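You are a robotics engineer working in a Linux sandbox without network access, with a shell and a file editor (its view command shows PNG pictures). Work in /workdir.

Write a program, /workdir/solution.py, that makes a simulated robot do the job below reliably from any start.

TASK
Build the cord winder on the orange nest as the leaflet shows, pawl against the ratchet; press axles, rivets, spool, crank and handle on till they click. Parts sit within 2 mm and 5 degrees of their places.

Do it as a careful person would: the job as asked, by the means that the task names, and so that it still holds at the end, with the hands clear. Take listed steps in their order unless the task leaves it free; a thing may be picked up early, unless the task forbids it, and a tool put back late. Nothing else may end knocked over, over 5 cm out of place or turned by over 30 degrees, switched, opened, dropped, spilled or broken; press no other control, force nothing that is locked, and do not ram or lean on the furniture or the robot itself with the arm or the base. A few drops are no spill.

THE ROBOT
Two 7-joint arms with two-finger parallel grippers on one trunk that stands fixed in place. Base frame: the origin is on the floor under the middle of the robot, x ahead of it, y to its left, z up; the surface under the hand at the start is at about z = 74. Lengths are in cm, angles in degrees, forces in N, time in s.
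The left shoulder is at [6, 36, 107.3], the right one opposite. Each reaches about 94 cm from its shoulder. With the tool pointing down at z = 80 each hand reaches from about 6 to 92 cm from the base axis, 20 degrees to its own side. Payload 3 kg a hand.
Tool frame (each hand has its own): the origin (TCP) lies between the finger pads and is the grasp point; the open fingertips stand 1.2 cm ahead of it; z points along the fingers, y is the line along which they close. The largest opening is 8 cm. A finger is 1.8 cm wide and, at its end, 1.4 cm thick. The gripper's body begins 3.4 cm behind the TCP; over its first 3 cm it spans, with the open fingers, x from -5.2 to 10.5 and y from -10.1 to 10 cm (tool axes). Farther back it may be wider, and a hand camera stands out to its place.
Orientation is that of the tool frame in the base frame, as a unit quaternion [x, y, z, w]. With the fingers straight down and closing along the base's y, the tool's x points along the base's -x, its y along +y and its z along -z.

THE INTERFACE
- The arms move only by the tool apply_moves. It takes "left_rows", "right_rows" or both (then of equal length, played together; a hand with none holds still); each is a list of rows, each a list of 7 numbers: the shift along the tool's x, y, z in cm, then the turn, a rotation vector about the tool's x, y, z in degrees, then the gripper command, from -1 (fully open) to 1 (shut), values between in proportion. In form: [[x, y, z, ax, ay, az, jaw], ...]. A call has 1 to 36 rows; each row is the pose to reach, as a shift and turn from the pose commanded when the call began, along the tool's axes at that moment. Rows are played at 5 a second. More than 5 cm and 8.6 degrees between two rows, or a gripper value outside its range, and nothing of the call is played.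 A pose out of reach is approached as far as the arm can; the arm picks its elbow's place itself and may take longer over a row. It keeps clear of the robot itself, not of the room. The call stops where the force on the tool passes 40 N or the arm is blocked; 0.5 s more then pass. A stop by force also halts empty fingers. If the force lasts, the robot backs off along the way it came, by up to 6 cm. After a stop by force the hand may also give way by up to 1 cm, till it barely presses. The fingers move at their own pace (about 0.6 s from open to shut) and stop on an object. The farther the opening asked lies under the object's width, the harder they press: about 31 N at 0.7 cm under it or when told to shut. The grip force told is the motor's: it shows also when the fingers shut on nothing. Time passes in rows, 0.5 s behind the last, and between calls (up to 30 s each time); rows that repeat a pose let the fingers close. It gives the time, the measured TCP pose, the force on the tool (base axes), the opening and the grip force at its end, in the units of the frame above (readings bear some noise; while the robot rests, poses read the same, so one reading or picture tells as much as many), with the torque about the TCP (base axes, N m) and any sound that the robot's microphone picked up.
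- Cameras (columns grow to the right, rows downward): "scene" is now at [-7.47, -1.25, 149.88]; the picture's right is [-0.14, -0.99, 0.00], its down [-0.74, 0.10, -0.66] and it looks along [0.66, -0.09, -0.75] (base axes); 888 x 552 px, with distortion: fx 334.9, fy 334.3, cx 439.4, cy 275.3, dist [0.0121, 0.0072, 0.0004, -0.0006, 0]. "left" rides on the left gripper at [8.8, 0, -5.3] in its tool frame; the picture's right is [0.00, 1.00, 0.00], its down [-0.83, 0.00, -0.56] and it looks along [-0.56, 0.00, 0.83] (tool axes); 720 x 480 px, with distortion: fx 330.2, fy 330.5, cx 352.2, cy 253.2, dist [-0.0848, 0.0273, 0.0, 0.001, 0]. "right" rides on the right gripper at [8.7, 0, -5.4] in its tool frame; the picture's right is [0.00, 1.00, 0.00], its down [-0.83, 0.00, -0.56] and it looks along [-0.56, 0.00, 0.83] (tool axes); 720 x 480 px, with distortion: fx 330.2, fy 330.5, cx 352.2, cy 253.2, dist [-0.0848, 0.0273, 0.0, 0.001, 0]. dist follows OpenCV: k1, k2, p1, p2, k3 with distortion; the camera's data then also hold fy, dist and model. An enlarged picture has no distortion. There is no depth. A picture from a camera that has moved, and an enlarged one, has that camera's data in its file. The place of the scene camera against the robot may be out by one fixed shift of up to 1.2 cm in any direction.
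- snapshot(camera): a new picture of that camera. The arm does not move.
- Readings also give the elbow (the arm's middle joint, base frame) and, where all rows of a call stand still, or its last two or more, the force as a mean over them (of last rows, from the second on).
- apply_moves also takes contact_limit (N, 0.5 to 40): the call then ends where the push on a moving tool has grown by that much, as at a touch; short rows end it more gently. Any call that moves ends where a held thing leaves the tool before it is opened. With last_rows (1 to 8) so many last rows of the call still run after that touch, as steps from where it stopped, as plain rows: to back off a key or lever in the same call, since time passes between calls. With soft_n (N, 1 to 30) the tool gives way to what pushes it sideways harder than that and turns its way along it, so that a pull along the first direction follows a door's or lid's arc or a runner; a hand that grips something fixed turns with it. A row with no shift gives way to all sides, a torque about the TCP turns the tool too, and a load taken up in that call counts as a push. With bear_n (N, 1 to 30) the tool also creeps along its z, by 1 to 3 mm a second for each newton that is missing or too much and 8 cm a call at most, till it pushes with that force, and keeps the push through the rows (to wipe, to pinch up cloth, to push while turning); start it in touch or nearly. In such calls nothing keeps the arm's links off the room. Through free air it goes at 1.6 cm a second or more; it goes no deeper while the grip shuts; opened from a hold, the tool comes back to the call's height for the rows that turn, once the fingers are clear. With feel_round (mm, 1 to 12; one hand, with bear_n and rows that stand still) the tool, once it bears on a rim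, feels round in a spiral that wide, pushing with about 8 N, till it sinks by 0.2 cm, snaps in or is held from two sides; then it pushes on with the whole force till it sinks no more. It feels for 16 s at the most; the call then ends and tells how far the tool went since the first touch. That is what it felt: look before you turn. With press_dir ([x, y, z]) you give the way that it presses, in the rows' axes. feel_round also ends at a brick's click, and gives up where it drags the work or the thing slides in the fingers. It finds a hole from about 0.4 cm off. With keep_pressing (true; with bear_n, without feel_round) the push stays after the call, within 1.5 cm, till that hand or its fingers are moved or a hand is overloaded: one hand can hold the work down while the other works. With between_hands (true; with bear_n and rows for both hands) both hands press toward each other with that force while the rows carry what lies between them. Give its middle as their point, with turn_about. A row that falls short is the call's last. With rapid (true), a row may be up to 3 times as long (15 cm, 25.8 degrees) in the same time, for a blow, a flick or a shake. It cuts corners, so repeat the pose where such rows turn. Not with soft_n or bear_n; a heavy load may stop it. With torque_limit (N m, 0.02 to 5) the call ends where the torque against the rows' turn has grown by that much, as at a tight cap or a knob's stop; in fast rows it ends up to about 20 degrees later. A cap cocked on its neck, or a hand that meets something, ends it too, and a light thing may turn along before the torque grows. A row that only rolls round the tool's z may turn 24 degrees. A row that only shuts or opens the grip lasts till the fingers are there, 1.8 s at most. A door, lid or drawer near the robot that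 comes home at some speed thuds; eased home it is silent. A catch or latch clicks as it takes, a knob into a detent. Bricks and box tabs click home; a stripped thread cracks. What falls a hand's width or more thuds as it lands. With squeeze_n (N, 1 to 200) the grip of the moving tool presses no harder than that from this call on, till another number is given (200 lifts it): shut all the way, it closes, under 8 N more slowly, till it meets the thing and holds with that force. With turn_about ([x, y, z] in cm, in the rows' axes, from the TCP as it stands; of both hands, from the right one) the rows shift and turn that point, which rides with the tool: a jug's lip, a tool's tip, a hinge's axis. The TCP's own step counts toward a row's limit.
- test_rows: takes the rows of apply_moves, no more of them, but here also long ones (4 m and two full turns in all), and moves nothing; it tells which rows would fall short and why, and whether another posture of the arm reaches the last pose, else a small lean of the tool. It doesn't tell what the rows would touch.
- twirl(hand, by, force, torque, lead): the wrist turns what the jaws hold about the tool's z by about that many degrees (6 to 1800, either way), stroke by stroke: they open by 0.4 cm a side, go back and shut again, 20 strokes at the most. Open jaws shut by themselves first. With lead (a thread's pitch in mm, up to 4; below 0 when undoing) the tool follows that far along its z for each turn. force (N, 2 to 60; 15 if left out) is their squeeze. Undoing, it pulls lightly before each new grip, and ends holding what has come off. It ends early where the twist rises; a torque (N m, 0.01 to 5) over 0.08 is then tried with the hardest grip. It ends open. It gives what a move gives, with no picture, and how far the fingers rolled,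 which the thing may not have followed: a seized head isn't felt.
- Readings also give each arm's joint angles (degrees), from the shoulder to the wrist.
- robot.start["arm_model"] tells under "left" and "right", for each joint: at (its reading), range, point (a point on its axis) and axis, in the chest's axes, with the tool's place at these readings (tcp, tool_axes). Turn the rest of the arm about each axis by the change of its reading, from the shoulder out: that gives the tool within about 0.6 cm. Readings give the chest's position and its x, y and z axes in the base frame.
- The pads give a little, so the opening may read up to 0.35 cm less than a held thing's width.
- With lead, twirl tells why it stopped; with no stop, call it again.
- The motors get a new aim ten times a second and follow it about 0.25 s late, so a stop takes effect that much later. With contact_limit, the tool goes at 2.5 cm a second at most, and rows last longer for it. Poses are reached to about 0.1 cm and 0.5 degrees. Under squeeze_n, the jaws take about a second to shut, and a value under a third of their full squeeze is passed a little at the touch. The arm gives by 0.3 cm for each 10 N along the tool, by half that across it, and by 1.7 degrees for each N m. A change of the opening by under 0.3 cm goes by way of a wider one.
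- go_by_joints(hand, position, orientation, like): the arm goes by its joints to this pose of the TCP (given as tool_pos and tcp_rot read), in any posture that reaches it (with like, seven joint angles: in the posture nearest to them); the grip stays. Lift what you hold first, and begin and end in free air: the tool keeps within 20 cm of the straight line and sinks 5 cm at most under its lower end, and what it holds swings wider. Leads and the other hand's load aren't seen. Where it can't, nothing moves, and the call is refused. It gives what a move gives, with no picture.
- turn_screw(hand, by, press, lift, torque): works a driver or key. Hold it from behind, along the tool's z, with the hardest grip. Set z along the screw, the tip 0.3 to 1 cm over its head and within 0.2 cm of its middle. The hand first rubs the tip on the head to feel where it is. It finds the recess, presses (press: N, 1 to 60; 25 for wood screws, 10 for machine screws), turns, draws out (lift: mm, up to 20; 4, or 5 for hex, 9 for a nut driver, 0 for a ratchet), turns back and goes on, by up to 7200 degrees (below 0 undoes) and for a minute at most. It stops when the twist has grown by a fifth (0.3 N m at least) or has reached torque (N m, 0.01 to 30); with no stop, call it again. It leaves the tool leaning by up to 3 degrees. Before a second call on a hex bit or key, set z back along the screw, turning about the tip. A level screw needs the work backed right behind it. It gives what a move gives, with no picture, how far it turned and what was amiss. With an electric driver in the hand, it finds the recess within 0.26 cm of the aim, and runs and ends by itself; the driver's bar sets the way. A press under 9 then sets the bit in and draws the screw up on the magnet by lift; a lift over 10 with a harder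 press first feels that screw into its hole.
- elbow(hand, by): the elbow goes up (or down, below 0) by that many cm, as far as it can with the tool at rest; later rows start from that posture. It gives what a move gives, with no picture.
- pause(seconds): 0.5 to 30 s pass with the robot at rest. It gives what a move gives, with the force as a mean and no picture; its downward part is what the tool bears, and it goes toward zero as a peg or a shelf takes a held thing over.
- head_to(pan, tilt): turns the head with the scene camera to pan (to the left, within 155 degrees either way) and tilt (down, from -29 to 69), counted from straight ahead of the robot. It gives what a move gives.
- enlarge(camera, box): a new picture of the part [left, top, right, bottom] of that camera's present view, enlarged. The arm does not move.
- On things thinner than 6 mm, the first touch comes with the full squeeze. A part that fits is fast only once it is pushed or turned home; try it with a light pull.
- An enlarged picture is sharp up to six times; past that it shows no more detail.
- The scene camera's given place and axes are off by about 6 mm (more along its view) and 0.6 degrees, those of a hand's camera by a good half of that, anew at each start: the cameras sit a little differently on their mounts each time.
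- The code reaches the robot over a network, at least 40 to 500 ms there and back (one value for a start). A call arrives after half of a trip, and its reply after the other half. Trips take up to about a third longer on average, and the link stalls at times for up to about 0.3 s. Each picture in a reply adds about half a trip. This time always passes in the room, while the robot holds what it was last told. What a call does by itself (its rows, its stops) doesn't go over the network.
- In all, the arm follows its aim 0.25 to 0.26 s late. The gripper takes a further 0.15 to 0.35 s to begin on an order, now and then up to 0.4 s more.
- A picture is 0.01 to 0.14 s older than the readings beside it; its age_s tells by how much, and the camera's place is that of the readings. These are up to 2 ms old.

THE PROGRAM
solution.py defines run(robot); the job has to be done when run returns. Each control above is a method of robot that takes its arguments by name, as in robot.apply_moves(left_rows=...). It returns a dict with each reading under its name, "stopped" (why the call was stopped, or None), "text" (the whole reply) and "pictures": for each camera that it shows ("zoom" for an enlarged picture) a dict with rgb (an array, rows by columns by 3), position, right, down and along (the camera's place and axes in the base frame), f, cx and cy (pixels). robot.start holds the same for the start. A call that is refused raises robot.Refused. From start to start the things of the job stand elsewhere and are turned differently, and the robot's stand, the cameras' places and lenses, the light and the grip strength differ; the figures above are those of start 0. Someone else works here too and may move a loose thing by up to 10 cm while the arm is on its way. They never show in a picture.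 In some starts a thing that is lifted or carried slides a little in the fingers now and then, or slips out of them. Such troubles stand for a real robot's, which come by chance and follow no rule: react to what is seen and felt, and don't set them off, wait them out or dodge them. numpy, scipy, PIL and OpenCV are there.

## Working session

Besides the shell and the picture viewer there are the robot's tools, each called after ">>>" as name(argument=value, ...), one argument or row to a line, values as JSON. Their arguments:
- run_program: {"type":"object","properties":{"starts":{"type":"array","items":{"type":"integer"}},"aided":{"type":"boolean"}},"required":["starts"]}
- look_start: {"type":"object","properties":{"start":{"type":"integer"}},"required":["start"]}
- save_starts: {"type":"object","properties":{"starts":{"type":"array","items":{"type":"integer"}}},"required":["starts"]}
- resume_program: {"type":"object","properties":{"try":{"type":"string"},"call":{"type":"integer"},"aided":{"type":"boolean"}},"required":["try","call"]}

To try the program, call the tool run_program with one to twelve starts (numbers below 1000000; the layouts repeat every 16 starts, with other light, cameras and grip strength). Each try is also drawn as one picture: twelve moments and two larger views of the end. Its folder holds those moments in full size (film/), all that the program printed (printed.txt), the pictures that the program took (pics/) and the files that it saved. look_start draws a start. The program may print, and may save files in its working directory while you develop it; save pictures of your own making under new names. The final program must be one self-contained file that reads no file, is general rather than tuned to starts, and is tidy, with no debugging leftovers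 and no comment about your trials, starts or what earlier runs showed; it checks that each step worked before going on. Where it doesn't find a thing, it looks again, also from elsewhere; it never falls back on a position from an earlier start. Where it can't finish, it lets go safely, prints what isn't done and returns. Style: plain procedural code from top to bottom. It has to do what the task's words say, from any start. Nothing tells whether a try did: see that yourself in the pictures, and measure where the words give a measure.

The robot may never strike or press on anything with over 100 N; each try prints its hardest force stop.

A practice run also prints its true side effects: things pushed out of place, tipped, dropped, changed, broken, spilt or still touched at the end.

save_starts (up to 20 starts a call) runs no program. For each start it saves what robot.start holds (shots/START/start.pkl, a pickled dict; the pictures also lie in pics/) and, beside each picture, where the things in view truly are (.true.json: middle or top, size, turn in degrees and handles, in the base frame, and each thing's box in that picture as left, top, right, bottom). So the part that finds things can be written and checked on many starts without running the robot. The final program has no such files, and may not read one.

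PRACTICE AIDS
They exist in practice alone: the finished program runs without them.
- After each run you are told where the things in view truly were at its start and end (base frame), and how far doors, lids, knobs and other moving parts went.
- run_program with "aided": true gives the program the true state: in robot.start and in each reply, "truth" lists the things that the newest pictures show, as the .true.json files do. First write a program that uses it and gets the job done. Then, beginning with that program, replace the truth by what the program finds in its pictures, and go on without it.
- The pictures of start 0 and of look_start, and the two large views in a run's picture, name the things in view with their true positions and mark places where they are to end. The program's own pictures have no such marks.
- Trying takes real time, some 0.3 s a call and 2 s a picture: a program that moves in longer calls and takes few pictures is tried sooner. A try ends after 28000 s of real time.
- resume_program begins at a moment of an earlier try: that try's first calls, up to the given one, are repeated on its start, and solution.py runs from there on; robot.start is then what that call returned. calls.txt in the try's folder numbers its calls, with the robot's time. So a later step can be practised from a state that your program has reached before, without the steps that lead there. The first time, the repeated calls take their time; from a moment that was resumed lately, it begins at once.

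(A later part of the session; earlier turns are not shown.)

```bash
cd /workdir && cat src/50_grips.py
```

```text
# ---------------------------------------------------------------- ways to hold a part

# Where the pads can bear on each part: the place of an upright line, the width there, the line's ends, the yaws.
ANY = range(0, 360, 15)
SECTIONS = {
    "case": [((x, 0), 5.8, 0, 0.95, (0, 180)) for x in (-3, 0, 3)] + [(at, 1.0, 1.2, 3.3, ANY) for at in POSTS],
    "cover": [((x, 0), 5.8, 0, 2.7, (0, 180)) for x in (-6, -3, 0, 3, 6)],
    "axle": [((0, 0), 0.6, 0.9, 3.25, ANY), ((0, 0), 1.1, 0.7, 0.85, ANY)],
    "rivet": [((0, 0), 1.28, 1.0, 1.75, ANY), ((0, 0), 0.44, 0.1, 1.0, ANY)],
    "blue": [((0, 0), 1.4, 0.6, 3.6, ANY), ((0, 0), 4.76, 0.15, 0.45, ANY)],
    "yellow": [((0, 0), 1.4, 1.3, 3.6, ANY), ((0, 0), 3.56, 0.15, 0.45, ANY)],
    "green": [((0, 0), 4.18, 0.75, 1.25, ANY), ((0, 0), 2.08, 0.05, 0.7, ANY)],
    "pawl": [((0, 0), 1.3, 0, 1.3, ANY)],
    "spacer": [((0, 0), 1.2, 0, 0.8, ANY)],
    "crank": [((0, 0), 2.16, 0, 1.6, ANY), ((0, -1.25), 4.66, 1.1, 1.6, (0, 8, -8, 180, 188, 172)),
              (CRANK_PIN, 0.56, 1.9, 2.6, ANY)],
    "spool": [((0, 0), 4.4, 0.1, 2.4, ANY)],
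    "handle": [((0, 0), 1.8, 0, 2.1, ANY)],
}
TURN_STEP = {"blue": PITCH["blue"], "green": PITCH["green"], "yellow": 180, "case": 360, "cover": 360, "pawl": 360, "crank": 360}
TOPPLES_AT = {"axle": 0, "rivet": 0, "spacer": 40, "crank": 30, "pawl": 20, "handle": 20, "case": 20, "cover": 20}


def spins(angles):
    return np.array([spin(angle) for angle in angles])


def inside_pad(x, z):
    """How far points lie within the outline of a pad."""
    return 0.45 - np.hypot(np.maximum(abs(x) - 0.45, 0), np.maximum(abs(z - 0.15) - 0.6, 0))


@cache
def grips_of(kind):
    """The ways to hold a part; "G" holds poses of the tool in the frame of the part, one for each yaw."""
    grips = []
    for at, width, low, high, yaws in SECTIONS[kind]:
        axis, round_it = np.outer(np.linspace(low, high, 20), UP), shift(*at, 0) @ spins(yaws)
        main = np.hypot(*at) < (4 if width > 5 else 1)
        for lean in range(-180, 180, 15) if SIZE[kind] < 5 else range(-45, 46, 15):
            for depth in (0.75,) if lean % 180 == 0 else (0.3, 0.75, 0.95):
                for height in np.arange(low - 0.9, high + 0.9, 0.1 if lean % 90 == 0 else 0.2):
                    G = tool_frame([0, 0, height], 0, lean) @ shift(0, 0, -depth)
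                    x, _, z = apply(inverse(G), axis).T
                    length = np.clip(inside_pad(x, z) / 0.4, 0, 1).mean() * (high - low)
                    if length > min(0.25, 0.8 * (high - low)):
                        cost = 0.5 / min(length, 1.4) + 0.1 * np.hypot(*at) + 0.05 * abs(z.mean() - 0.3) + 0.2 * abs(x.mean())
                        grips.append({"G": round_it @ G, "width": width, "cost": min(cost, 1.8 + cost / 9),
                                      "firm": main and length > 0.3})
    for yaw, roll, depth in product((-90, 90), (84, 90, 96), (0.75, 0.85, 0.95)) if kind in SLIM else ():
        G = shift(0, 0, HEIGHT[kind] / 2) @ turn([0, roll, 0]) @ tool_frame([0, 0, depth], yaw)
        grips.append({"G": spins(ANY) @ G, "width": HEIGHT[kind] + 0.04, "cost": 2 + depth, "firm": False})
    return grips


def fits_hand(kind, grip):
    """For each yaw of a grip, whether only the pads touch the part."""
    if "fits" not in grip:
        frames = np.linalg.inv(grip["G"][:1] if kind in ROUND else grip["G"])
        x, y, z = apply(frames, SKIN[kind][::1 + len(SKIN[kind]) // 2500]).transpose(2, 0, 1)
        beyond = abs(y) - grip["width"] / 2
        pads = (inside_pad(x, np.maximum(z, 0)) > -0.13) & (beyond > 0.04 + 0.26 * (z < -1)) & (beyond < 3)
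        grip["fits"] = np.broadcast_to(~pads.any(1) & (z.min(1) > -3.1), len(grip["G"]))
    return grip["fits"]


def lean_cost(T):
    """The cost of tool poses for leaning; no hand comes in flatter than 50 degrees."""
    return np.where(T[..., 2, 2] < -0.64, (np.degrees(np.arccos(np.clip(-T[..., 2, 2], -1, 1))) / 40) ** 2, np.inf)


def arm_cost(hand, T):
    """The cost of tool poses for a long reach and for a wrist wound far round."""
    spare, roll = np.minimum(reach_left(hand, T), reach_left(hand, shift(0, 0, 5) @ T)), abs(bearings(hand, T)[1] + 45)
    possible = (spare > 0.8) & (roll < 152) & ((T[..., 1, 3] - W["nest"][1, 3]) * SIDE[hand] > -20)
    return np.where(possible, 0.8 / np.maximum(spare, 0.1) + 0.3 * (roll / 150) ** 4, np.inf)


def room_cost(T, openings, room):
    """The cost of a stack of tool poses for leaving the gripper little room."""
    cost = np.full(len(T), np.inf)
    own = np.vstack([side for opening in openings for side in fingers(FINGER_SKIN, opening)])
    left = np.flatnonzero(headroom(apply(T, BODY_SKIN), room[0.8]) > 0.4)
    left = left[headroom(apply(T[left] @ shift(0, 0, -1.5), own), room[0.1]) > 0.1]
    points = apply(T[left], own)
    for margin, price in ((0.1, 1.5), (0.2, 0.6), (0.4, 0.15), (0.8, 0)):
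        over = headroom(points, room[margin])
        cost[left] = np.where(over > 0.08, np.minimum(cost[left], price + np.maximum(0.2 - over, 0) * 3), cost[left])
    return cost


def cheapest(hand, poses, costs, bound=np.inf):
    """The cost and the pose of the cheapest of some tool poses that an arm can take and draw back from."""
    for k in np.argsort(costs)[:8]:
        if costs[k] < bound and all(posture(hand, shift(0, 0, rise) @ poses[k], 5) is not None for rise in (0, 6)):
            return costs[k], poses[k]
    return np.inf, None


def pick_costs(part, grip, room):
    """For each hand the cost of taking a part up at each yaw of a grip, and the openings on the way in."""
    T = part["pose"] @ grip["G"]
    arms = {hand: arm_cost(hand, T) + lean_cost(T) for hand in SIDE}
    cost, openings = np.full(len(T), np.inf), np.full(len(T), min(grip["width"] + 1.4, 8))
    left = np.flatnonzero((np.minimum(*arms.values()) < np.inf) & (abs(T[:, 2, 1]) < 0.6))
    if len(left):
        cost[left] = room_cost(T[left], (grip["width"], openings[0]), room)
        left = left[cost[left] > 0.4]
        narrow = room_cost(T[left], (grip["width"], grip["width"] + 0.6), room) + 0.4
        openings[left[narrow < cost[left]]] = grip["width"] + 0.6
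        cost[left] = np.minimum(cost[left], narrow)
    if cost.min() < np.inf:
        cost[~fits_hand(part["kind"], grip)] = np.inf
    return {hand: grip["cost"] + cost + arms[hand] for hand in SIDE}, openings


def seat_costs(T, width, room):
    """For each hand the cost of a stack of tool poses in which a part is to be seated."""
    cost = room_cost(T, (width, width + 0.7), room) + 1.5 * lean_cost(T)
    return {hand: cost + arm_cost(hand, T) for hand in SIDE}


def best_over_turns(kind, costs):
    """The costs for the yaws of a grip, where the part may be turned on its seat."""
    if kind == "yellow":
        return np.minimum(costs, np.roll(costs, len(costs) // 2))
    return np.full(len(costs), costs.min()) if kind in ROUND else costs


def promising(part, further):
    """The grips of a part with the least that each can cost, the cheapest first."""
    ranked = [(grip["cost"] + lean_cost(part["pose"] @ grip["G"]).min() + further(grip), grip) for grip in grips_of(part["kind"])]
    return sorted([entry for entry in ranked if entry[0] < np.inf], key=lambda entry: entry[0])


def plan_direct(part, seat, room):
    """The best way to take a part straight to its seat, or None."""
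    best = {"cost": 4.5}
    for least, grip in promising(part, lambda grip: 1.5 * lean_cost(grip["G"][0]) if grip["firm"] else np.inf):
        if least >= best["cost"]:
            break
        picks, openings = pick_costs(part, grip, room)
        if min(costs.min() for costs in picks.values()) < best["cost"]:
            for hand, costs in seat_costs(seat @ grip["G"], grip["width"], room).items():
                costs = picks[hand] + best_over_turns(part["kind"], costs)
                k = costs.argmin()
                if costs[k] < best["cost"] and posture(hand, part["pose"] @ grip["G"][k]) is not None:
                    best = dict(grip, cost=costs[k], hand=hand, G=grip["G"][k], opening=openings[k])
    return best if "hand" in best else None


def free_spot(size, room):
    """The middle of a bare stretch of table that both hands reach."""
    bare = np.uint8(room[0.1][::3, ::3] < W["table"] + 0.05)
    space = cv2.distanceTransform(bare, cv2.DIST_L2, 3) * 0.3
    x, y = 20 + 0.3 * np.arange(bare.shape[0])[:, None], 0.3 * np.arange(bare.shape[1]) - 75
    nest = W["nest"][:3, 3]
    away = np.hypot(x - nest[0] + 14, y - nest[1] / 2)
    worth = np.minimum(space - size, 4) - 0.06 * away - np.maximum(away - 14, 0) - 9 * (x - size < nest[0] - 30)
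    row, column = np.unravel_index(worth.argmax(), worth.shape)
    return np.array([x[row, 0], y[column], W["table"]])


def release_pose(kind, G, width):
    """The cost and the tool pose over the table's origin for letting a part go so that it ends upright, if it can."""
    if kind == "spacer" and G[2, 2] > 0:
        G = turn([180, 0, 0]) @ G
    lean, best = angle_between(G[:3, 2], -UP), (np.inf, G)
    own = np.vstack(fingers(FINGER_SKIN, width + 1))
    for tilt in np.arange(0, lean + 9, 10):
        pose = blend(np.eye(4), swing(G[:3, 2], -UP), tilt / max(lean, 10))
        lowest = apply(pose, np.vstack(SHAPE[kind]))[:, 2].min()
        floor = min(lowest, apply(pose @ G, own)[:, 2].min() - 0.12, apply(pose @ G, BODY_SKIN)[:, 2].min() - 0.5)
        upright = tilt <= TOPPLES_AT.get(kind, 10) and lowest - floor < (0.01 if kind in ("axle", "rivet") else 0.4)
        cost = lean_cost(pose @ G) + min(tilt, 45) / 40 + 4 * (lowest - floor) + 6 * (not upright)
        best = min(best, (cost, shift(-apply(pose, MIDDLE[kind]) * [1, 1, 0] - floor * UP) @ pose @ G), key=lambda entry: entry[0])
    return best


def release_costs(kind, G, width, room, spot):
    """The tool poses for letting a part go at a spot, and their costs for each hand."""
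    cost, T = release_pose(kind, G, width)
    T = shift(spot) @ spins(ANY) @ T
    fits = headroom(apply(T @ inverse(G), SKIN[kind][::9]), room[0.4]) > -0.05
    if kind not in ROUND:
        cost = cost + (np.array([wrap(heading(pose) - heading(W["nest"])) for pose in T @ inverse(G)]) / 110) ** 2
    cost = np.where(fits, cost + room_cost(T, (width + 1,), room), np.inf)
    return T, {hand: cost + arm_cost(hand, T) for hand in SIDE}


def plan_shifting(part, room, bound):
    """The best way to take a part up and to set it down in a free place, or None."""
    kind, best = part["kind"], {"cost": bound}
    spot = free_spot(SIZE[kind], room)
    for least, grip in promising(part, lambda grip: 0):
        if least >= best["cost"]:
            break
        if least + release_pose(kind, grip["G"][0], grip["width"])[0] < best["cost"]:
            picks, openings = pick_costs(part, grip, room)
            for hand, costs in picks.items():
                k = costs.argmin()
                if costs[k] < best["cost"]:
                    poses, releases = release_costs(kind, grip["G"][k], grip["width"], room, spot)
                    cost = costs[k] + cheapest(hand, poses, releases[hand], best["cost"] - costs[k])[0]
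                    if cost < best["cost"] and posture(hand, part["pose"] @ grip["G"][k]) is not None:
                        best = dict(grip, cost=cost, hand=hand, G=grip["G"][k], opening=openings[k])
    return best if "hand" in best else None


# ---------------------------------------------------------------- from one hand to the other

@cache
def side_view_of_gripper():
    """A map of the distance from the gripper in the tool's x-z plane, in cells of 0.5 mm, and its outline."""
    solid = np.zeros((1200, 1200), np.uint8)
    for piece, margin in zip(FINGER + BODY, [0, 0, 0.1] + [0.2] * len(BODY)):
        grown = piece + margin * np.sign(piece - piece.mean(0))
        cv2.fillConvexPoly(solid, cv2.convexHull(np.int32(np.round(grown[:, [0, 2]] * 20 + 600))), 1)
    edge = (cv2.findContours(solid, cv2.RETR_LIST, cv2.CHAIN_APPROX_NONE)[0][0][:, 0] - 600) / 20
    edge = np.vstack([edge[edge[:, 1] > -1][::3], edge[edge[:, 1] <= -1][::14]])
    return cv2.distanceTransform(1 - solid, cv2.DIST_L2, 5) / 20, np.insert(edge, 1, 0, axis=1)


def taking_grips(kind, seat, room):
    """For each hand, the grips in which it could use a part that it is given: costs, tool poses and widths."""
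    rows = {hand: [] for hand in SIDE}
    for grip in grips_of(kind):
        if grip["firm"] and grip["G"][0, 2, 2] < -0.85 and grip["cost"] < 1.6 and fits_hand(kind, grip).any():
            standing = release_pose(kind, grip["G"][0], grip["width"])[0] + 2.5
            for hand, costs in seat_costs(seat @ grip["G"], grip["width"], room).items():
                costs = grip["cost"] + np.minimum(best_over_turns(kind, costs), standing)
                rows[hand] += [(cost, G, grip["width"]) for cost, G, fits in zip(costs, grip["G"], fits_hand(kind, grip)) if fits]
    return {hand: [np.array(column) for column in zip(*rows[hand])] for hand in SIDE}


def second_grip(G, takers, side_view):
    """The cost, tool pose and width of the best grip that leaves room for a gripper at G, with parallel fingers."""
    (costs, poses, widths), (distance, edge) = takers, side_view
    left = np.flatnonzero(abs(poses[:, :3, 1] @ G[:3, 1]) > 0.988)
    gaps = np.full(len(left), np.inf)
    for own, other in ((0, 0), (0, 3), (3, 0)):
        points = apply(shift(0, 0, own) @ inverse(G) @ poses[left] @ shift(0, 0, -other), edge)
        index = np.clip(np.int32(points * 20 + 600.5), 0, 1199)
        gaps = np.minimum(gaps, distance[index[..., 2], index[..., 0]].min(1))
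    costs = np.where(gaps > 0.2, costs[left] + 0.3 / np.clip(gaps, 0.1, 0.8), np.inf)
    return (costs.min(), poses[left[costs.argmin()]], widths[left[costs.argmin()]]) if len(left) else (np.inf, G, 0)


def plan_handover(part, seat, room):
    """The best way to take a part up so that the other hand can take it over, or None."""
    takers, side_view, best = taking_grips(part["kind"], seat, room), side_view_of_gripper(), {"cost": 10}
    floor = min(takers[hand][0].min() for hand in SIDE) + 0.37
    for least, grip in promising(part, lambda grip: floor):
        if least >= best["cost"]:
            break
        picks, openings = pick_costs(part, grip, room)
        for hand, costs in picks.items():
            k = costs.argmin()
            if costs[k] + floor < best["cost"]:
                cost = costs[k] + second_grip(grip["G"][k], takers[OTHER[hand]], side_view)[0]
                if cost < best["cost"] and posture(hand, part["pose"] @ grip["G"][k]) is not None:
                    best = dict(grip, cost=cost, hand=hand, G=grip["G"][k], opening=openings[k])
    return best if "hand" in best else None


def meeting_pose(hand, own, other, spot):
    """The pose of a part in which two hands can hold it in the given grips, each from its own side."""
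    apart, best = swing(other[:3, 2] - own[:3, 2], [0, SIDE[hand], 0]), (np.inf, None)
    for angle in range(0, 360, 15):
        pose = turn([0, angle, 0]) @ apart
        tools = np.array([pose @ own, pose @ other])
        if tools[:, 2, 2].max() < 0.2 and tools[:, 0, 2].min() > -0.2:
            lowest = apply(tools, gripper_skin(4))[..., 2].min()
            pose = shift(max(spot[0], 48), np.clip(spot[1], -8, 8), spot[2] + max(8 - lowest, 12)) @ pose
            joints = [posture(name, pose @ G @ shift(0, 0, -back), 14) for name, G in ((hand, own), (OTHER[hand], other))
                      for back in (0, 7)]
            if all(entry is not None for entry in joints):
                strain = sum(((entry[4] / 90) ** 2 + ((entry[6] + 45) / 120) ** 2) for entry in joints)
                best = min(best, (strain + pose[2, 3] / 5, pose), key=lambda entry: entry[0])
    if best[1] is None:
        raise Trouble("the hands cannot meet")
    return best[1]
```

```bash
cd /workdir && cat src/60_handling.py
```

```text
# ---------------------------------------------------------------- handling parts

def force(hand):
    return np.array(W["reply"].get(hand + "_mean force", W["reply"][hand + "_force"]))


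def creep(hand, T, step=0.5, limit=4.0, tries=0):
    """Takes a tool to a pose in short steps that make up for its lag; False where it meets something on the way."""
    free, lag = force(hand), np.zeros(3)
    for station in line(tool(hand), T, step) + [None] * tries:
        if station is None:
            if np.linalg.norm(tool(hand)[:3, 3] - T[:3, 3]) < 0.05:
                break
            station = T
        if play(hand, [shift(lag) @ station], contact_limit=limit)["stopped"] or np.linalg.norm(force(hand) - free) > limit + 1.5:
            return False
        lag += 0.4 * (station[:3, 3] - tool(hand)[:3, 3])
    return True


def sink(hand, T):
    """Lowers a tool toward a pose, giving way sideways, till it bears on something; tells how much too high it stays."""
    clicks = W["clicks"]
    for _ in range(40):
        push, gap = force(hand), tool(hand)[2, 3] - T[2, 3]
        log("   sink %.2f" % gap, np.round(tool(hand)[:2, 3] - T[:2, 3], 2), push, W["reply"].get("heard", ""))  #DBG
        if push[2] > 4 or W["clicks"] > clicks or gap < -0.5 or tool(hand)[2, 3] - W["aim"][hand][2, 3] > 0.65:
            break
        give = 0.015 * push[:2] * (abs(push[:2]) > 1)
        if play(hand, [shift(*give, -0.2) @ W["aim"][hand]] * 3)["stopped"]:
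            break
    return tool(hand)[2, 3] - T[2, 3]


def press(hand, newtons):
    play(hand, [W["aim"][hand]] * 8, bear_n=newtons, press_dir=(-tool(hand)[2, :3]).tolist())
    log("   press", newtons, np.round(tool(hand)[:3, 3], 2), force(hand), W["reply"].get("heard", ""))  #DBG


def ease(hand):
    """Takes the load off a tool that bears on something."""
    for _ in range(5):
        if np.linalg.norm(force(hand)) < 2.5:
            break
        play(hand, [shift(force(hand) * [0.012, 0.012, 0.035]) @ W["aim"][hand]] * 4)
        W["aim"][hand] = tool(hand)


def let_go(hand, opening):
    """Opens a gripper and draws it back."""
    part = held(hand)
    if part:
        part["pose"] = tool(hand) @ inverse(part["grip"])
        del part["hand"]
    set_jaws(hand, min(opening, 8))
    move(hand, tool(hand) @ shift(0, 0, -3.5), step=0.5)


def holds(hand, width):
    return width - 0.4 < width_of(hand) < width + 0.2


def centred(grip, planned):
    """A grip once the fingers have pushed the part into the middle."""
    return grip @ shift(0, (inverse(grip) @ planned)[1, 3], 0)


def on_nest(part):
    return (abs(apply(inverse(W["nest"]) @ part["pose"], SKIN[part["kind"]])) < [9.5, 4.4, 12]).all(1).any()


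def still_there(part, hand):
    """Whether a picture from where the hand is shows a part at its known place."""
    views = fine_patches(part, middle_of(part), [shoot(hand, middle_of(part), SIZE[part["kind"]] + 1)])
    log("still there", part["kind"], round(agreement(part["kind"], part["pose"], views), 2), round(crispness(part["kind"], part["pose"], views), 2))  #DBG
    return merit(part["kind"], part["pose"], views) > 0.25


def pick(part, plan):
    """Takes a part up as planned; where it does not come, the hand draws back."""
    hand, T = plan["hand"], part["pose"] @ plan["G"]
    log("PICK", part["kind"], hand, "cost", round(plan["cost"], 2), "w", plan["width"], "lean", round(angle_between(T[:3, 2], -UP)), "tip", np.round(apply(plan["G"], [0, 0, TIP]), 2))  #DBG
    park(OTHER[hand], go)
    go(hand, T @ shift(0, 0, -3.5))
    set_jaws(hand, plan["opening"])
    if not on_nest(part) and not still_there(part, hand):
        return
    if creep(hand, T, tries=3):
        set_jaws(hand, 0)
        if holds(hand, plan["width"]):
            grip = centred(inverse(part["pose"]) @ tool(hand), plan["G"])
            part.update(hand=hand, grip=grip, width=plan["width"], firm=plan["firm"], clicked=False, pushed=False)
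            part["lifts"] += 1
            ease(hand)
            move(hand, shift(0, 0, 4) @ W["aim"][hand], step=0.7)
            return
    let_go(hand, plan["opening"])


def show(part):
    """Pictures of a held part over the bare table, from both hands."""
    hand, room, size = part["hand"], relief(), SIZE[part["kind"]]
    yaw = (115 if part["width"] > 3 else 90) * SIDE[hand]
    T = tool_frame([0, 0, 0], -yaw)
    pose = T @ inverse(part["grip"])
    lowest = min(apply(pose, SKIN[part["kind"]])[:, 2].min(), -TIP)
    spot = free_spot(4, room)
    spot[:2] = max(spot[0], 40), np.clip(spot[1], -14, 14)
    T = hover(hand, shift(spot - apply(pose, MIDDLE[part["kind"]]) * [1, 1, 0] + (4 - lowest) * UP) @ T, room)
    point = apply(T @ inverse(part["grip"]), MIDDLE[part["kind"]])
    for distance in range(20, 40, 2):
        viewer = viewpoint(point, distance, yaw, 26)
        if gap_between(apply(viewer, gripper_skin(8)), apply(T, bulk(hand))) > 3.5 and reachable(OTHER[hand], viewer):
            break
    go(OTHER[hand], viewer, room)
    set_jaws(OTHER[hand], 8.0)
    wait()
    return [shoot(camera, point, size + 1.5) for camera in (hand, OTHER[hand])]


def coverage(kind, pose, views):
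    """The area of a shape in the pictures that looks like the part, less what does not; steel mirrors anything."""
    insides = [view["like"][paint(np.zeros(view["like"].shape, np.uint8), view, SHAPE[kind], pose, 1) > 0] for view in views]
    return sum(np.maximum(inside, -0.4 if kind == "axle" else -1).sum() for inside in insides) * views[0]["cell"] ** 2


def pose_in_hand(part, views):
    """The pose of a held part in some pictures, and how well they agree with it."""
    kind, T = part["kind"], views[0]["hands"][0][0]
    taken = T @ inverse(part["grip"])
    sliding = np.c_[T[:3, [0, 2]].T, np.zeros((2, 3))]
    if kind not in ROUND:
        sliding = np.vstack([sliding, np.r_[0, 0, 0, taken[:3, 2]], np.r_[T[:3, 1], 0, 0, 0]])
    swinging = np.vstack([sliding, np.r_[0, 0, 0, T[:3, 1]]]) if SIZE[kind] < 2.2 else np.eye(6)
    rough = patches(kind, apply(taken, MIDDLE[kind]), views, 0.02 + 0.008 * SIZE[kind], but=part)
    poses = [max((T @ shift(x, 0, z + 0.5) @ turn([0, angle, 0]) @ shift(0, 0, -0.5) @ inverse(part["grip"])
                  for x in np.arange(-0.6, 0.7, 0.2) for z in np.arange(-0.2, 1.7, 0.2)), key=lambda pose: coverage(kind, pose, rough))
             for angle in (0, -10, 10, -22, 22, -36, 36, -52, 52, -70, 70, 90)]
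    poses = [taken, poses[0]] * 2 + sorted(poses[1:], key=lambda pose: -coverage(kind, pose, rough))[:3]
    freedoms = [sliding] * 2 + [swinging] * 5
    poses = [fit(kind, pose, rough, (0.3, 0.2, 0.2), freedom, True) for pose, freedom in zip(poses, freedoms)]
    fine = fine_patches(part, apply(max(poses, key=lambda pose: coverage(kind, pose, rough)), MIDDLE[kind]), views)
    poses = [fit(kind, pose, fine, FINE, freedom, True) for pose, freedom in zip(poses, freedoms)]
    areas = np.array([coverage(kind, pose, rough) for pose in poses])
    swung = np.array([angle_between(pose[:3, 2], taken[:3, 2]) for pose in poses])
    x, _, z = np.array([(pose - taken)[:3] @ np.r_[MIDDLE[kind], 1] @ T[:3, :3] for pose in poses]).T
    doubts = np.interp(swung, [0, 0.2, 30], [0, 0.25, 0.3] if kind in SLIM else [0, 0.03, 0.12]) + 0.12 * abs(x) + 0.04 * abs(z) + 0.25 * np.maximum(-z, 0)
    pose = poses[np.argmax(areas / max(areas.max(), 0.5) + [crispness(kind, pose, fine) for pose in poses] - doubts)]
    log("swung", swung.round(1), areas.round(2), np.round([crispness(kind, pose, fine) for pose in poses], 2))  #DBG
    if kind in TOOTHED:
        pose = tooth_phase(kind, pose, fine)
    part["fine"] = fine  #DBG
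    return pose, (agreement(kind, pose, fine) + crispness(kind, pose, fine)) / 2


def examine(part):
    """Measures how a part lies in the fingers."""
    hand = part["hand"]
    views = show(part)
    pose, score = pose_in_hand(part, views)
    log_hand(part, pose, score, views)  #DBG
    if score > 0.35:
        part["grip"] = inverse(pose) @ views[0]["hands"][0][0]


def set_down(part):
    """Stands a held part on a free stretch of the table."""
    hand, room = part["hand"], relief()
    poses, costs = release_costs(part["kind"], part["grip"], part["width"], room, free_spot(SIZE[part["kind"]], room))
    cost, T = cheapest(hand, poses, costs[hand])
    if T is None:
        raise Trouble(f"there is no place to set the {part['kind']} down")
    log("SET DOWN", part["kind"], round(cost, 2), np.round(T[:3, 3], 1))  #DBG
    hover(hand, T, room)
    if creep(hand, shift(0, 0, 0.25) @ T, 0.8):
        creep(hand, shift(0, 0, -0.04) @ T, 0.1, 2)
    let_go(hand, part["width"] + 1)


def hand_over(part, seat):
    """Passes a part to the other hand in a grip that suits its seat, and tells whether there is such a grip."""
    hand, taker, room = part["hand"], OTHER[part["hand"]], relief()
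    cost, G, width = second_grip(part["grip"], taking_grips(part["kind"], seat, room)[taker], side_view_of_gripper())
    log("HANDOVER", part["kind"], round(cost, 2), width)  #DBG
    if cost == np.inf:
        return False
    pose = meeting_pose(hand, part["grip"], G, free_spot(2, room))
    go(hand, pose @ part["grip"], room)
    wait()
    T = tool(hand) @ inverse(part["grip"]) @ G
    go(taker, T @ shift(0, 0, -7), room)
    set_jaws(taker, width + 1.6)
    if holds(hand, part["width"]) and creep(taker, T, tries=3):
        set_jaws(taker, 0)
        if holds(taker, width):
            grip = centred(part["grip"] @ inverse(tool(hand)) @ tool(taker), G)
            part.update(hand=taker, grip=grip, width=width, firm=True)
    leaver = OTHER[part["hand"]]
    set_jaws(leaver, max(width, part["width"]) + 1.6)
    move(leaver, tool(leaver) @ shift(0, 0, -7), step=0.7)
    park(leaver, go)
    return True


def swung_cover(pose, end, length):
    """The pose of the cover after one of its ends has been pulled so far toward the robot."""
    pivot = pose @ shift(-4 * end, 0, 0)
    return pivot @ spin(-np.sign(pose[0, 1]) * end * np.degrees(length / 9.5)) @ inverse(pivot) @ pose


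def plan_dragging(part):
    """The best way to hook the fingertips behind an end of the cover and to pull it away from the leaflet, or None."""
    pose, room, without, best = part["pose"], relief(), relief(part), {"cost": np.inf}
    away = -np.sign(pose[0, 1]) * pose[:3, 1]
    near_side = SKIN["cover"][SKIN["cover"][:, 1] * pose[0, 1] < 0]
    for end in (-1, 1):
        edge = apply(pose, [5.5 * end, 0, HEIGHT["cover"]]) - 2.9 * away
        T = np.array([tool_frame(edge - away * behind, wrap(heading(pose) + 90, 180) + 180 * (pitch < 0), pitch)
                      @ shift(0, 0, depth - TIP) for pitch in (10, 14, 17, 20, 23, 26, -30, -38, -44)
                      for behind in (1.2, 1.45) for depth in (1.1, 0.8, 0.6)])
        costs = seat_costs(T, 0, room)
        for length in np.arange(0.5, 4.6, 0.5):
            if headroom(apply(swung_cover(pose, end, length), near_side), without[0.4]) < -0.3:
                break
            blocked = room_cost(shift(away * (length + 0.3)) @ T, (0,), without) == np.inf
            for hand in SIDE:
                costs[hand][blocked] = np.inf
                cost, start = cheapest(hand, T, costs[hand] - 2 * length + 0.5 * end * pose[:3, 0] @ W["board"][:3, 1], best["cost"])
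                if length >= 2 and cost < best["cost"]:
                    best = dict(cost=cost, hand=hand, T=start, end=end, length=length, away=away)
    return best if "hand" in best else None


def drag(part, plan):
    """Pulls the cover as planned."""
    hand, T, away = plan["hand"], plan["T"], plan["away"]
    log("DRAG", plan["end"], plan["length"], hand, np.round(T[:3, 3], 1), np.round(T[:3, 2], 2))  #DBG
    park(OTHER[hand], go)
    go(hand, T @ shift(0, 0, -4))
    set_jaws(hand, 0)
    if creep(hand, T, tries=2):
        move(hand, shift(away * (plan["length"] + 0.3)) @ T, step=0.3, contact_limit=8)
        part["pose"] = swung_cover(part["pose"], plan["end"], max((tool(hand) - T)[:3, 3] @ away - 0.3, 0))
    move(hand, shift(-0.3 * away) @ tool(hand) @ shift(0, 0, -4), step=0.7)
```

```bash
cd /workdir && cat src/70_assembly.py m.py
```

```text
# ---------------------------------------------------------------- seating a part

# Each step with its seat in the frame of the case, and the height over the seat at which a part meets its hole or shaft.
STEPS = [("case", (0, 0, 0))] + [("axle", (*at, 0.38)) for at in BOSSES] \
    + [(kind, (*BOSSES[k], 1.23)) for kind, k in (("blue", 0), ("yellow", 2), ("pawl", 3), ("green", 1))] \
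    + [("spacer", (*BOSSES[k], 2.53)) for k in (1, 3)] + [("cover", (0, 0, 1.0))] + [("rivet", (*at, 2.7)) for at in POSTS] \
    + [("crank", (*BOSSES[0], 3.85)), ("spool", (*BOSSES[2], 3.85)), ("handle", (BOSSES[0][0], CRANK_PIN[1], 5.45))]
ENTRY = {"case": 0.85, "axle": 0.62, "blue": 2.55, "yellow": 2.55, "green": 2.55, "pawl": 2.55, "spacer": 1.25, "cover": 1.55,
         "rivet": 1.0, "crank": 1.1, "spool": 1.1, "handle": 1.15}
CLICKING = ("axle", "rivet", "crank", "spool", "handle")
PAWL_OUT, PAWL_IN = -9, 1
MESHING_TURNS = {"green": PITCH["green"] * np.array([1, -1, 0.3, 1.3, -0.3, -1.3, 0.5, -0.5, 1.5, -0.7, 0.7]), "pawl": [-3, 3]}


def seating_pose(part, seat):
    """The best tool pose for seating a held part, or None where its grip does not allow it."""
    T = seat @ spins(np.arange(0, 359, TURN_STEP.get(part["kind"], 15))) @ part["grip"]
    costs = seat_costs(shift(0, 0, 0.15) @ T, part["width"], relief())[part["hand"]]
    log("seating", part["kind"], round(costs.min(), 2))  #DBG
    return cheapest(part["hand"], T, costs, 5)[1] if part["firm"] else None


def threaded(kind, gap):
    """Whether a part that is so much too high has found its hole or shaft."""
    return gap < ENTRY[kind] - min(0.35, ENTRY[kind] / 4)


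def press_home(hand, kind, T):
    """Presses harder and harder till a click, or till a part without one is down; tells how much too high it stays."""
    clicks = W["clicks"]
    for newtons in (16, 23, 30):
        gap = tool(hand)[2, 3] - T[2, 3]
        if W["clicks"] > clicks or (gap < 0.15 and kind not in CLICKING) or (newtons > 16 and not threaded(kind, gap)):
            break
        press(hand, newtons)
    ease(hand)
    return tool(hand)[2, 3] - T[2, 3]


def lower(part, T):
    """Lowers a held part as far as it goes toward its seat, and tells how much too high it stays."""
    hand, kind, clicks = part["hand"], part["kind"], W["clicks"]
    gap = sink(hand, T)
    if kind in CLICKING and W["clicks"] == clicks and gap < ENTRY[kind] + 0.25 or kind in ("case", "cover") and gap < 0.5:
        gap = press_home(hand, kind, T)
    part["clicked"] = W["clicks"] > clicks
    log("LOWER", kind, round(gap, 2), part["clicked"])  #DBG
    return gap


def lower_again(part, T, rise):
    """Lifts a held part a little and lowers it toward another pose."""
    hand = part["hand"]
    above = shift(0, 0, tool(hand)[2, 3] - T[2, 3] + rise) @ T
    move(hand, shift(0, 0, rise) @ tool(hand), above, step=0.5)
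    creep(hand, above, tries=2)
    return lower(part, T)


def mount(part, seat, home):
    """Puts a held part on its seat; it stays in the hand where it does not find its hole or shaft."""
    hand, kind, room = part["hand"], part["kind"], relief()

    def turned(angle, T):
        return seat @ spin(angle) @ inverse(seat) @ T

    T = first = turned(PAWL_OUT * (kind == "pawl"), home)
    hover(hand, shift(0, 0, ENTRY[kind] + 1.2) @ T, room)
    creep(hand, shift(0, 0, ENTRY[kind] + 0.25) @ T, 0.8, tries=3)
    gap = lower(part, T)
    for angle in (0, 180, 60, 240, 120, 300):
        if not part["clicked"] and not threaded(kind, gap) and gap < ENTRY[kind] + 0.25:
            T = shift(apply(spin(angle), [0.18, 0, 0])) @ first
            gap = lower_again(part, T, 0.3)
    if not part["clicked"] and not threaded(kind, gap):
        move(hand, shift(0, 0, 3) @ tool(hand), step=0.5)
        return
    first = shift((tool(hand) - T)[:3, 3] * [1, 1, 0]) @ T
    for angle in MESHING_TURNS.get(kind, []):
        if 0.2 < gap < 0.75 and room_cost(turned(angle, first)[None] + shift(0, 0, 0.15) - np.eye(4), (part["width"],), room) < 2:
            gap = lower_again(part, turned(angle, first), 0.45)
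    ease(hand)
    if kind == "pawl":
        angle = heading(inverse(seat) @ tool(hand) @ inverse(part["grip"]))
        play(hand, [turned((PAWL_IN - angle) * min(k / 6, 1), W["aim"][hand]) for k in range(1, 9)])
    part["felt"] = part["clicked"] if kind in CLICKING else gap < 0.2
    log("MOUNTED", kind, round(gap, 2), part["felt"])  #DBG
    let_go(hand, part["width"] + 0.7)


def push_down(part, seat):
    """Presses on top of a part that sits on its seat but is not home."""
    kind, clicks = part["kind"], W["clicks"]
    height = {"case": 1.0, "crank": 1.6}.get(kind, HEIGHT[kind])
    log("PUSH DOWN", kind)  #DBG
    room, top = relief(), apply(part["pose"], height * UP)
    poses = np.array([tool_frame(top + (TIP + 0.4) * UP, yaw) for yaw in ANY])
    costs = seat_costs(poses, 0, room)
    hand = min(SIDE, key=lambda name: costs[name].min())
    part["pushed"], T = True, cheapest(hand, poses, costs[hand])[1]
    if T is None:
        return
    hover(hand, T, room)
    set_jaws(hand, 0)
    creep(hand, T, 0.8, tries=2)
    T[2, 3] = seat[2, 3] + height + TIP
    sink(hand, T)
    gap = press_home(hand, kind, T) if W["clicks"] == clicks else 0
    part["pose"][2, 3] = seat[2, 3] + gap
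    part["felt"] = W["clicks"] > clicks if kind in CLICKING else gap < 0.15
    move(hand, shift(0, 0, 3) @ tool(hand), step=0.7)


def accept(part, pose, views):
    """Counts a part as seated, keeps the pictures for later comparison, and measures anew where the case is."""
    part["seat"] = inverse(W["case"]) @ pose
    case = next(part for part in W["parts"] if part["kind"] == "case")
    W["before"] = [{key: value for key, value in view.items() if key != "change"} for view in views]
    fine = fine_patches(case, middle_of(case), W["before"])
    found = fit("case", W["case"], fine, (0.2,) + FINE, FLAT, True)
    log("CASE", np.round((inverse(W["nest"]) @ found)[:3, 3], 3), round(heading(inverse(W["nest"]) @ found), 2), round(merit("case", found, fine), 2), round(crispness("case", found, fine), 2), versus_truth("case", found))  #DBG
    if np.linalg.norm((found - W["nest"])[:2, 3]) < 0.35:
        W["case"] = found
    for part in W["parts"]:
        if "seat" in part:
            part["pose"] = W["case"] @ part["seat"]


def nominal(part, seat):
    """The pose that a part has on a seat; a round one may have any turn."""
    return seat @ spin(heading(inverse(seat) @ part["pose"]) * (part["kind"] in ROUND))


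def sits(part, seat, views):
    """Whether the pictures of the nest show a part on its seat."""
    kind, start = part["kind"], nominal(part, seat)
    fine = fine_patches(part, apply(start, MIDDLE[kind]), views)
    pose = fit(kind, start, fine, (0.3, 0.2) + FINE, LEVEL, True)
    part["fine"] = fine; log("SITS", kind, np.round((inverse(start) @ pose)[:3, 3], 2), round(heading(inverse(start) @ pose), 1), "agree %.2f crisp %.2f" % (agreement(kind, pose, fine), crispness(kind, pose, fine)), versus_truth(kind, pose)); record("seat", part, pose, len(views))  #DBG
    return part.get("felt", False)


# ---------------------------------------------------------------- the job

def loose_parts():
    return [part for part in W["parts"] if "seat" not in part and part["pose"] is not None]


def hands_clear():
    for hand in sorted(SIDE, key=lambda name: -tool(name)[2, 3]):
        park(hand, go if "ground" in W else travel)


def search_bench():
    """Looks for the parts whose places are not known, in turn on the nest and over the whole bench."""
    W["searches"] += 1
    if "before" in W and W["searches"] % 2:
        find_parts(nest_views())
    else:
        hands_clear()
        views = survey()
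        for part in loose_parts():
            if "before" not in W or not on_nest(part):
                part["pose"] = None
        if "board" not in W:
            set_white(views)
            find_leaflet(views)
            map_ground()
        find_parts(views)
    log("FOUND", " ".join(p["kind"] + (" MISSING" if p["pose"] is None else " %.2f" % p["score"]) for p in W["parts"] if "seat" not in p))  #DBG


def locate(part, views):
    """Measures a loose part, and tells whether it is where it was thought to be."""
    pose, score = measure(part, views)
    log("LOCATE", part["kind"], round(score, 2), np.round(pose[:3, 3], 2), round(tilt_of(pose)), versus_truth(part["kind"], pose)); record("near", part, pose, len(views))  #DBG
    part.update(pose=pose if score > (0.25 if "change" in views[0] else 0.4) else None, felt=False)
    return part["pose"] is not None


def make_room(part):
    """Pulls out a part that cannot be gripped where it lies, or takes up the nearest other part."""
    plan = part["kind"] == "cover" and not on_nest(part) and plan_dragging(part)
    if plan:
        return drag(part, plan)
    own = apply(part["pose"], SKIN[part["kind"]])
    gaps = [(gap_between(own, apply(other["pose"], SKIN[other["kind"]])), other) for other in loose_parts() if other is not part]
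    for gap, other in sorted(gaps, key=lambda entry: entry[0] + 2 * entry[1]["lifts"]):
        if gap + 2 * other["lifts"] < 6 and plan_shifting(other, relief(other), 14) and locate(other, close_views(other)):
            plan = plan_shifting(other, relief(other), 14)
            if plan:
                return pick(other, plan)
    raise Trouble(f"the {part['kind']} cannot be gripped where it lies")


def take_up(part, seat):
    """Takes a part up for a seat or, with none, to set it aside."""
    room = relief(part)
    plan = seat is not None and (plan_direct(part, seat, room) or plan_shifting(part, room, 6) or plan_handover(part, seat, room))
    plan = plan or plan_shifting(part, room, 14)
    if plan:
        pick(part, plan)
    else:
        make_room(part)


def deliver(part, seat):
    """Brings a held part nearer to a seat or, with none, sets it aside."""
    examine(part)
    home = None if seat is None else seating_pose(part, seat)
    if home is not None and part.setdefault("misses", 0) % 3 < 2:
        part["misses"] += 1
        return mount(part, seat, home)
    part["misses"] = 0
    stands = release_pose(part["kind"], part["grip"], part["width"])[0] < 6
    if seat is None or stands or not hand_over(part, seat):
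        set_down(part)


def advance(kind, at):
    """Does the next thing that a step needs, and tells whether the step is done."""
    loose = loose_parts()
    carried = [part for part in loose if "hand" in part]
    wanted = [part for part in loose if part["kind"] == kind]
    lost = sum(part["pose"] is None for part in W["parts"])
    if not carried and (not wanted or lost and W["searches"] < 2):
        search_bench()
        return False
    seat = W["case"] @ shift(at)
    blocking = [part for part in loose if on_nest(part)]
    part = min(carried or blocking or wanted,
               key=lambda part: (not part.get("felt"), part["kind"] == kind, np.linalg.norm(middle_of(part) - seat[:3, 3])))
    if carried:
        deliver(part, seat if part["kind"] == kind and not any(other is not part for other in blocking) else None)
        return False
    views = nest_views() if blocking and ("before" in W or part.get("felt")) else close_views(part)
    if blocking and part["kind"] == kind and sits(part, seat, views):
        accept(part, nominal(part, seat), views)
        return True
    if locate(part, views):
        offset = (inverse(seat) @ part["pose"])[:3, 3]
        if part["kind"] == kind and np.linalg.norm(offset[:2]) < 0.3 and tilt_of(part["pose"]) < 10 \
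                and offset[2] < ENTRY[kind] and not part.get("pushed", True):
            push_down(part, seat)
        else:
            take_up(part, seat if part["kind"] == kind else None)
    return False


def recover():
    """Draws both hands back from whatever they were at."""
    wait()
    for hand in SIDE:
        W["aim"][hand] = tool(hand)
        if gap_between(*(apply(tool(name), gripper_skin(width_of(name))) for name in SIDE)) < 3:
            move(hand, tool(hand) @ shift(0, 0, -5), step=0.7)
    for hand in SIDE:
        if tool(hand)[2, 3] < W["table"] + 14:
            move(hand, shift(0, 0, 5) @ tool(hand), step=0.7)


def install(kind, at):
    """Carries out one step, with new tries after whatever goes wrong."""
    W["searches"], troubles = 0, []
    for _ in range(45):
        try:
            if troubles and troubles[-1] is not None:
                recover()
            troubles.append(None)
            if advance(kind, at):
                return
        except Exception as trouble:
            log("TROUBLE", repr(trouble), "" if isinstance(trouble, Trouble) else __import__("traceback").format_exc())  #DBG
            troubles.append(trouble)
        if W["searches"] > 7 or sum(trouble is not None for trouble in troubles) > 6:
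            break
    raise Trouble(next((str(trouble) for trouble in troubles[::-1] if trouble), f"the {kind} is lost or does not go in"))


def prepare():
    W["nest"] = W["case"] = calibrate(find_nest())
    W["table"] = W["nest"][2, 3] - PLATE
    W["parts"] = [{"kind": kind, "pose": None, "lifts": 0} for kind in COUNT for _ in range(COUNT[kind])]


def finish():
    """Sets down whatever is still held and takes both hands clear."""
    for action in [recover] + [lambda part=part: set_down(part) for part in loose_parts() if "hand" in part] + [hands_clear]:
        try:
            action()
        except Exception as trouble:
            print(f"While clearing the hands: {trouble}.")


def run(robot):
    begin(robot)
    left = list(STEPS)
    try:
        prepare()
        while left:
            install(*left[0])
            left.pop(0)
        print("The cord winder is built.")
    except Exception as trouble:
        print(f"Stopped: {trouble}. Not fitted: {', '.join(kind for kind, _ in left)}.")
    finish()
import resource
def main():
    if "nest" not in W:
        prepare()
        log("nest", W["nest"][:3, 3], heading(W["nest"]))
    for k, step in enumerate(STEPS):
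        if k < W.get("done", 0): continue
        install(*step)
        W["done"] = k + 1
        dump("s%d" % k)
        log("RSS", resource.getrusage(resource.RUSAGE_SELF).ru_maxrss // 1024, "cpu", round(_time.process_time()))
    print("ALL DONE")

def run(robot):
    begin(robot)
    guarded(main)
    finish()
```

```bash
cd /workdir && cat mock.py runmock.sh sub.py; nproc; free -g | head -2
```

```text
"""Kinematic mock: runs the whole state machine on a layout without physics or pictures."""
from dev import *
import sys,copy,traceback
C=core
class Mock:
    class Refused(Exception): pass
    def __init__(s,start):
        s.start=start; s.T={}; s.j={}; s.w={h:8. for h in SIDE}; s.n=0; s.heard=''; s.truth=None; s.obj={h:0 for h in SIDE}
        for h in SIDE:
            s.T[h]=tool_frame([44,38*SIDE[h],104]); s.j[h]=posture(h,s.T[h])
    def reply(s):
        s.n+=1; r={'stopped':None,'clock':s.n,'heard':s.heard}; s.heard=''
        for h in SIDE:
            r.update({h+'_tool_pos':s.T[h][:3,3].copy(),h+'_tcp_rot':Rotation.from_matrix(s.T[h][:3,:3]).as_quat(),h+'_force':[0,0,0],h+'_grip_width':s.w[h],h+'_joint angles':s.j[h]})
        return r
    def check(s,h,T,what):
        room=s.room; pts=apply(T,gripper_skin(s.w[h]))
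        hr=headroom(pts,room); g=gap_between(pts[::2],apply(s.T[OTHER[h]],gripper_skin(s.w[OTHER[h]]))[::2])
        if hr<-0.05 and not s.__dict__.get('touch'): say('!! HIT',what,h,np.round(T[:3,3],1),round(hr,2))
        if g<0.15: say('!! HANDS',what,h,round(g,2))
    def apply_moves(s,left_rows=None,right_rows=None,**o):
        h='left' if left_rows else 'right'; rows=left_rows or right_rows; T0=s.T[h]; prev=np.zeros(6)
        s.room=relief(s.__dict__.get('target'),[0.0])[0.0]
        for r in rows:
            if np.linalg.norm(np.array(r[:3])-prev[:3])>5 or np.linalg.norm(rotation_of(inverse(turn(prev[3:]))@turn(r[3:6])))>8.6: raise s.Refused('row too long')
            prev=np.array(r[:6]); T=T0@shift(r[:3])@turn(r[3:6]); s.w[h]=max((1-r[6])*4,s.obj[h] if r[6]>0.99 else 0); s.check(h,T,'row')
        j=posture(h,T,0)
        if j is None: say('!! ROW OUT OF REACH',h,np.round(T[:3,3],1))
        else: s.j[h]=j
        s.T[h]=T; return s.reply()
    def go_by_joints(s,hand,position,orientation,like):
        T=shift(position); T[:3,:3]=Rotation.from_quat(orientation).as_matrix(); s.room=relief(None,[0.0])[0.0]
        for q in np.linspace(s.j[hand],like,8)[1:]: s.check(hand,arm_frames(hand,q)[0],'travel')
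        s.T[hand]=T; s.j[hand]=np.array(like); return s.reply()
    def pause(s,seconds): return s.reply()
OUT=[]
def say(*a):
    t=' '.join(map(str,a))
    if not OUT or OUT[-1][:14]!=t[:14] or t[0]!='!': OUT.append(t)
def lg(*a):
    if a[0] in('PICK',) and sum(o.startswith(a[1]+':') for o in OUT)>4+2*COUNT[a[1]]: say('LOOP'); pickle.dump({k:v for k,v in W.items() if k!='ground'},open(f'/tmp/trouble{os.getpid()}.pkl','wb')); raise SystemExit
    if a[0] in('PICK',): say(a[1]+':'+a[2][0]+'%.1f'%a[4]+('/%d'%a[8] if a[8] else ''))
    elif a[0] in('SET DOWN',): say('down%.1f'%a[2])
    elif a[0]=='TROUBLE': say(*a,[f.name for f in traceback.extract_tb(sys.exc_info()[2])][2:]); pickle.dump({k:v for k,v in W.items() if k!='ground'},open(f'/tmp/trouble{os.getpid()}.pkl','wb')); raise SystemExit(' '.join(OUT))
    elif a[0] in('HANDOVER','DRAG','PUSH DOWN','REFUSED'): say(*a)
C.log=lg; C.log_hand=C.record=C.keep=lambda *a:None; C.versus_truth=lambda *a:''
C.shoot=lambda cam,*a:{'hands':[(tool(cam),0)],'camera':cam}
C.mark_change=lambda *a:None
C.still_there=lambda *a:True
def measure(part,views):
    p=part['pose']; k=part['kind']
    if 'dropped' in part:
        del part['dropped']
        if not on_nest(part): p=settled(k,p)
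    if k in ROUND:
        p=p@spin(np.random.rand()*360)
        p=squared(p)
        if k in TOOTHED: p=p@spin((np.random.rand()-.5)*PITCH[k])
    return p,1
C.measure=measure
C.pose_in_hand=lambda part,views:(views[0]['hands'][0][0]@inverse(part['grip']),1)
C.sits=lambda part,seat,views:part.get('felt',False)
def accept(part,pose,views): part['seat']=inverse(W['case'])@pose; part['pose']=pose; W['before']=[]
C.accept=accept
def sink(hand,T):
    play(hand,[T]); p=held(hand)
    if not p or p['kind'] in CLICKING: W['clicks']+=1
    return 0
C.sink=sink
_pick,_let,_sg,_drag=C.pick,C.let_go,C.second_grip,C.drag
def pick(part,plan):
    W['robot'].obj[plan['hand']]=plan['width']; W['robot'].target=part; _pick(part,plan); W['robot'].target=None
def let_go(hand,o):
    p=held(hand); W['robot'].target=p; W['robot'].obj[hand]=0
    if p: p['dropped']=1
    _let(hand,o); W['robot'].target=None
def second_grip(G,*a):
    r=_sg(G,*a)
    for h in SIDE:
        if held(h): W['robot'].obj[OTHER[h]]=r[2]
    return r
def drag(part,plan):
    W['robot'].obj={h:0 for h in SIDE}; W['robot'].target=part; r=_drag(part,plan); W['robot'].target=None; return r
C.pick,C.let_go,C.second_grip,C.drag=pick,let_go,second_grip,drag
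def nobench(): W['searches']+=1
C.search_bench=nobench
def setup(s):
    W.clear(); W.update(pickle.load(open(f'pics/W{s}.pkl','rb'))); map_ground()
    for p in W['parts']: p['lifts']=0
    for p in W['parts']:
        if p['kind']=='spacer' and s in(13,15) and np.linalg.norm(middle_of(p)[:2]-({13:[73,28.5],15:[53.6,10.4]}[s]))<1:
            p['pose']=shift(*{13:[73,28.5],15:[53.6,10.4]}[s],W['table']+0.6)@spin({13:0,15:90}[s])@turn([90,0,0])@shift(0,0,-0.4)
        if p['kind']=='case' and s==6: p['pose']=p['pose']@spin(180)
    R=W['robot']=Mock(None); W.update(reply=R.reply(),clicks=0,searches=0,case=W['nest'],opening={h:8. for h in SIDE}); W['aim']={h:tool(h) for h in SIDE}
    return R
if __name__=='__main__':
  for s in map(int,sys.argv[1:]):
    R=setup(s); t=time.time(); del OUT[:]
    try:
        for st in STEPS: install(*st); say('|')
        finish()
    except Exception as e: say('FAILED',repr(e))
    except SystemExit: say('/tmp/trouble%d.pkl'%os.getpid())
    print(s,f'{time.time()-t:.0f}s',R.n,' '.join(OUT),flush=True)
#!/bin/bash
# runmock.sh layouts... (two at a time), output in /tmp/mock.txt
rm -f /tmp/mock.txt; echo "$@" | tr ' ' '\n' | OMP_NUM_THREADS=1 OPENBLAS_NUM_THREADS=1 xargs -P2 -I{} sh -c 'timeout 500 python3 mock.py {} >> /tmp/mock.txt 2>&1'
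def sub(f,a,b,n=1):
    f=f if '.' in f else [x for x in __import__('glob').glob('/workdir/src/*.py') if x.split('/')[-1].startswith(f)][0]
    s=open(f).read(); assert a in s,(f,a); assert n!=1 or s.count(a)==1,('ambiguous',f,a); open(f,'w').write(s.replace(a,b))
2
               total        used        free      shared  buff/cache   available
Mem:               3           0           3           0           0           3
```

```bash
cd /workdir && grep -h "still there" runs/026_*/printed.txt | awk '{print $(NF-2), $(NF-1), $NF}' | sort | awk '{k=$1; a[k]=a[k]" "$2"/"$3} END {for (k in a) print k, a[k]}' | cut -c1-330; grep -h "SITS pawl\|SITS crank" runs/02[56]_*/printed.txt | cut -c1-150; cat t2.py
```

```text
from dev import *
import sys
core.log=lambda *a:print(*a) if a[0]=='swung' else None
for kind in sys.argv[1:]:
  for f in sorted(glob.glob(f'runs/026_*/o*_hand_{kind}.pkl')):
    run,name=f.split('/')[1:]
    part,views,old=rstate(run,name[:4]+'_hand')
    pose,score=pose_in_hand(part,views)
    T=views[0]['hands'][0][0]; tk=T@inverse(part['grip']); m=MIDDLE[kind]
    print(run,kind,round(score,2),np.round(T[:3,:3].T@(apply(pose,m)-apply(tk,m)),3),np.round(T[:3,:3].T@rotation_of(pose@inverse(tk)),1),'bottom',np.round(T[:3,:3].T@(pose-tk)[:3,3],2))
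```

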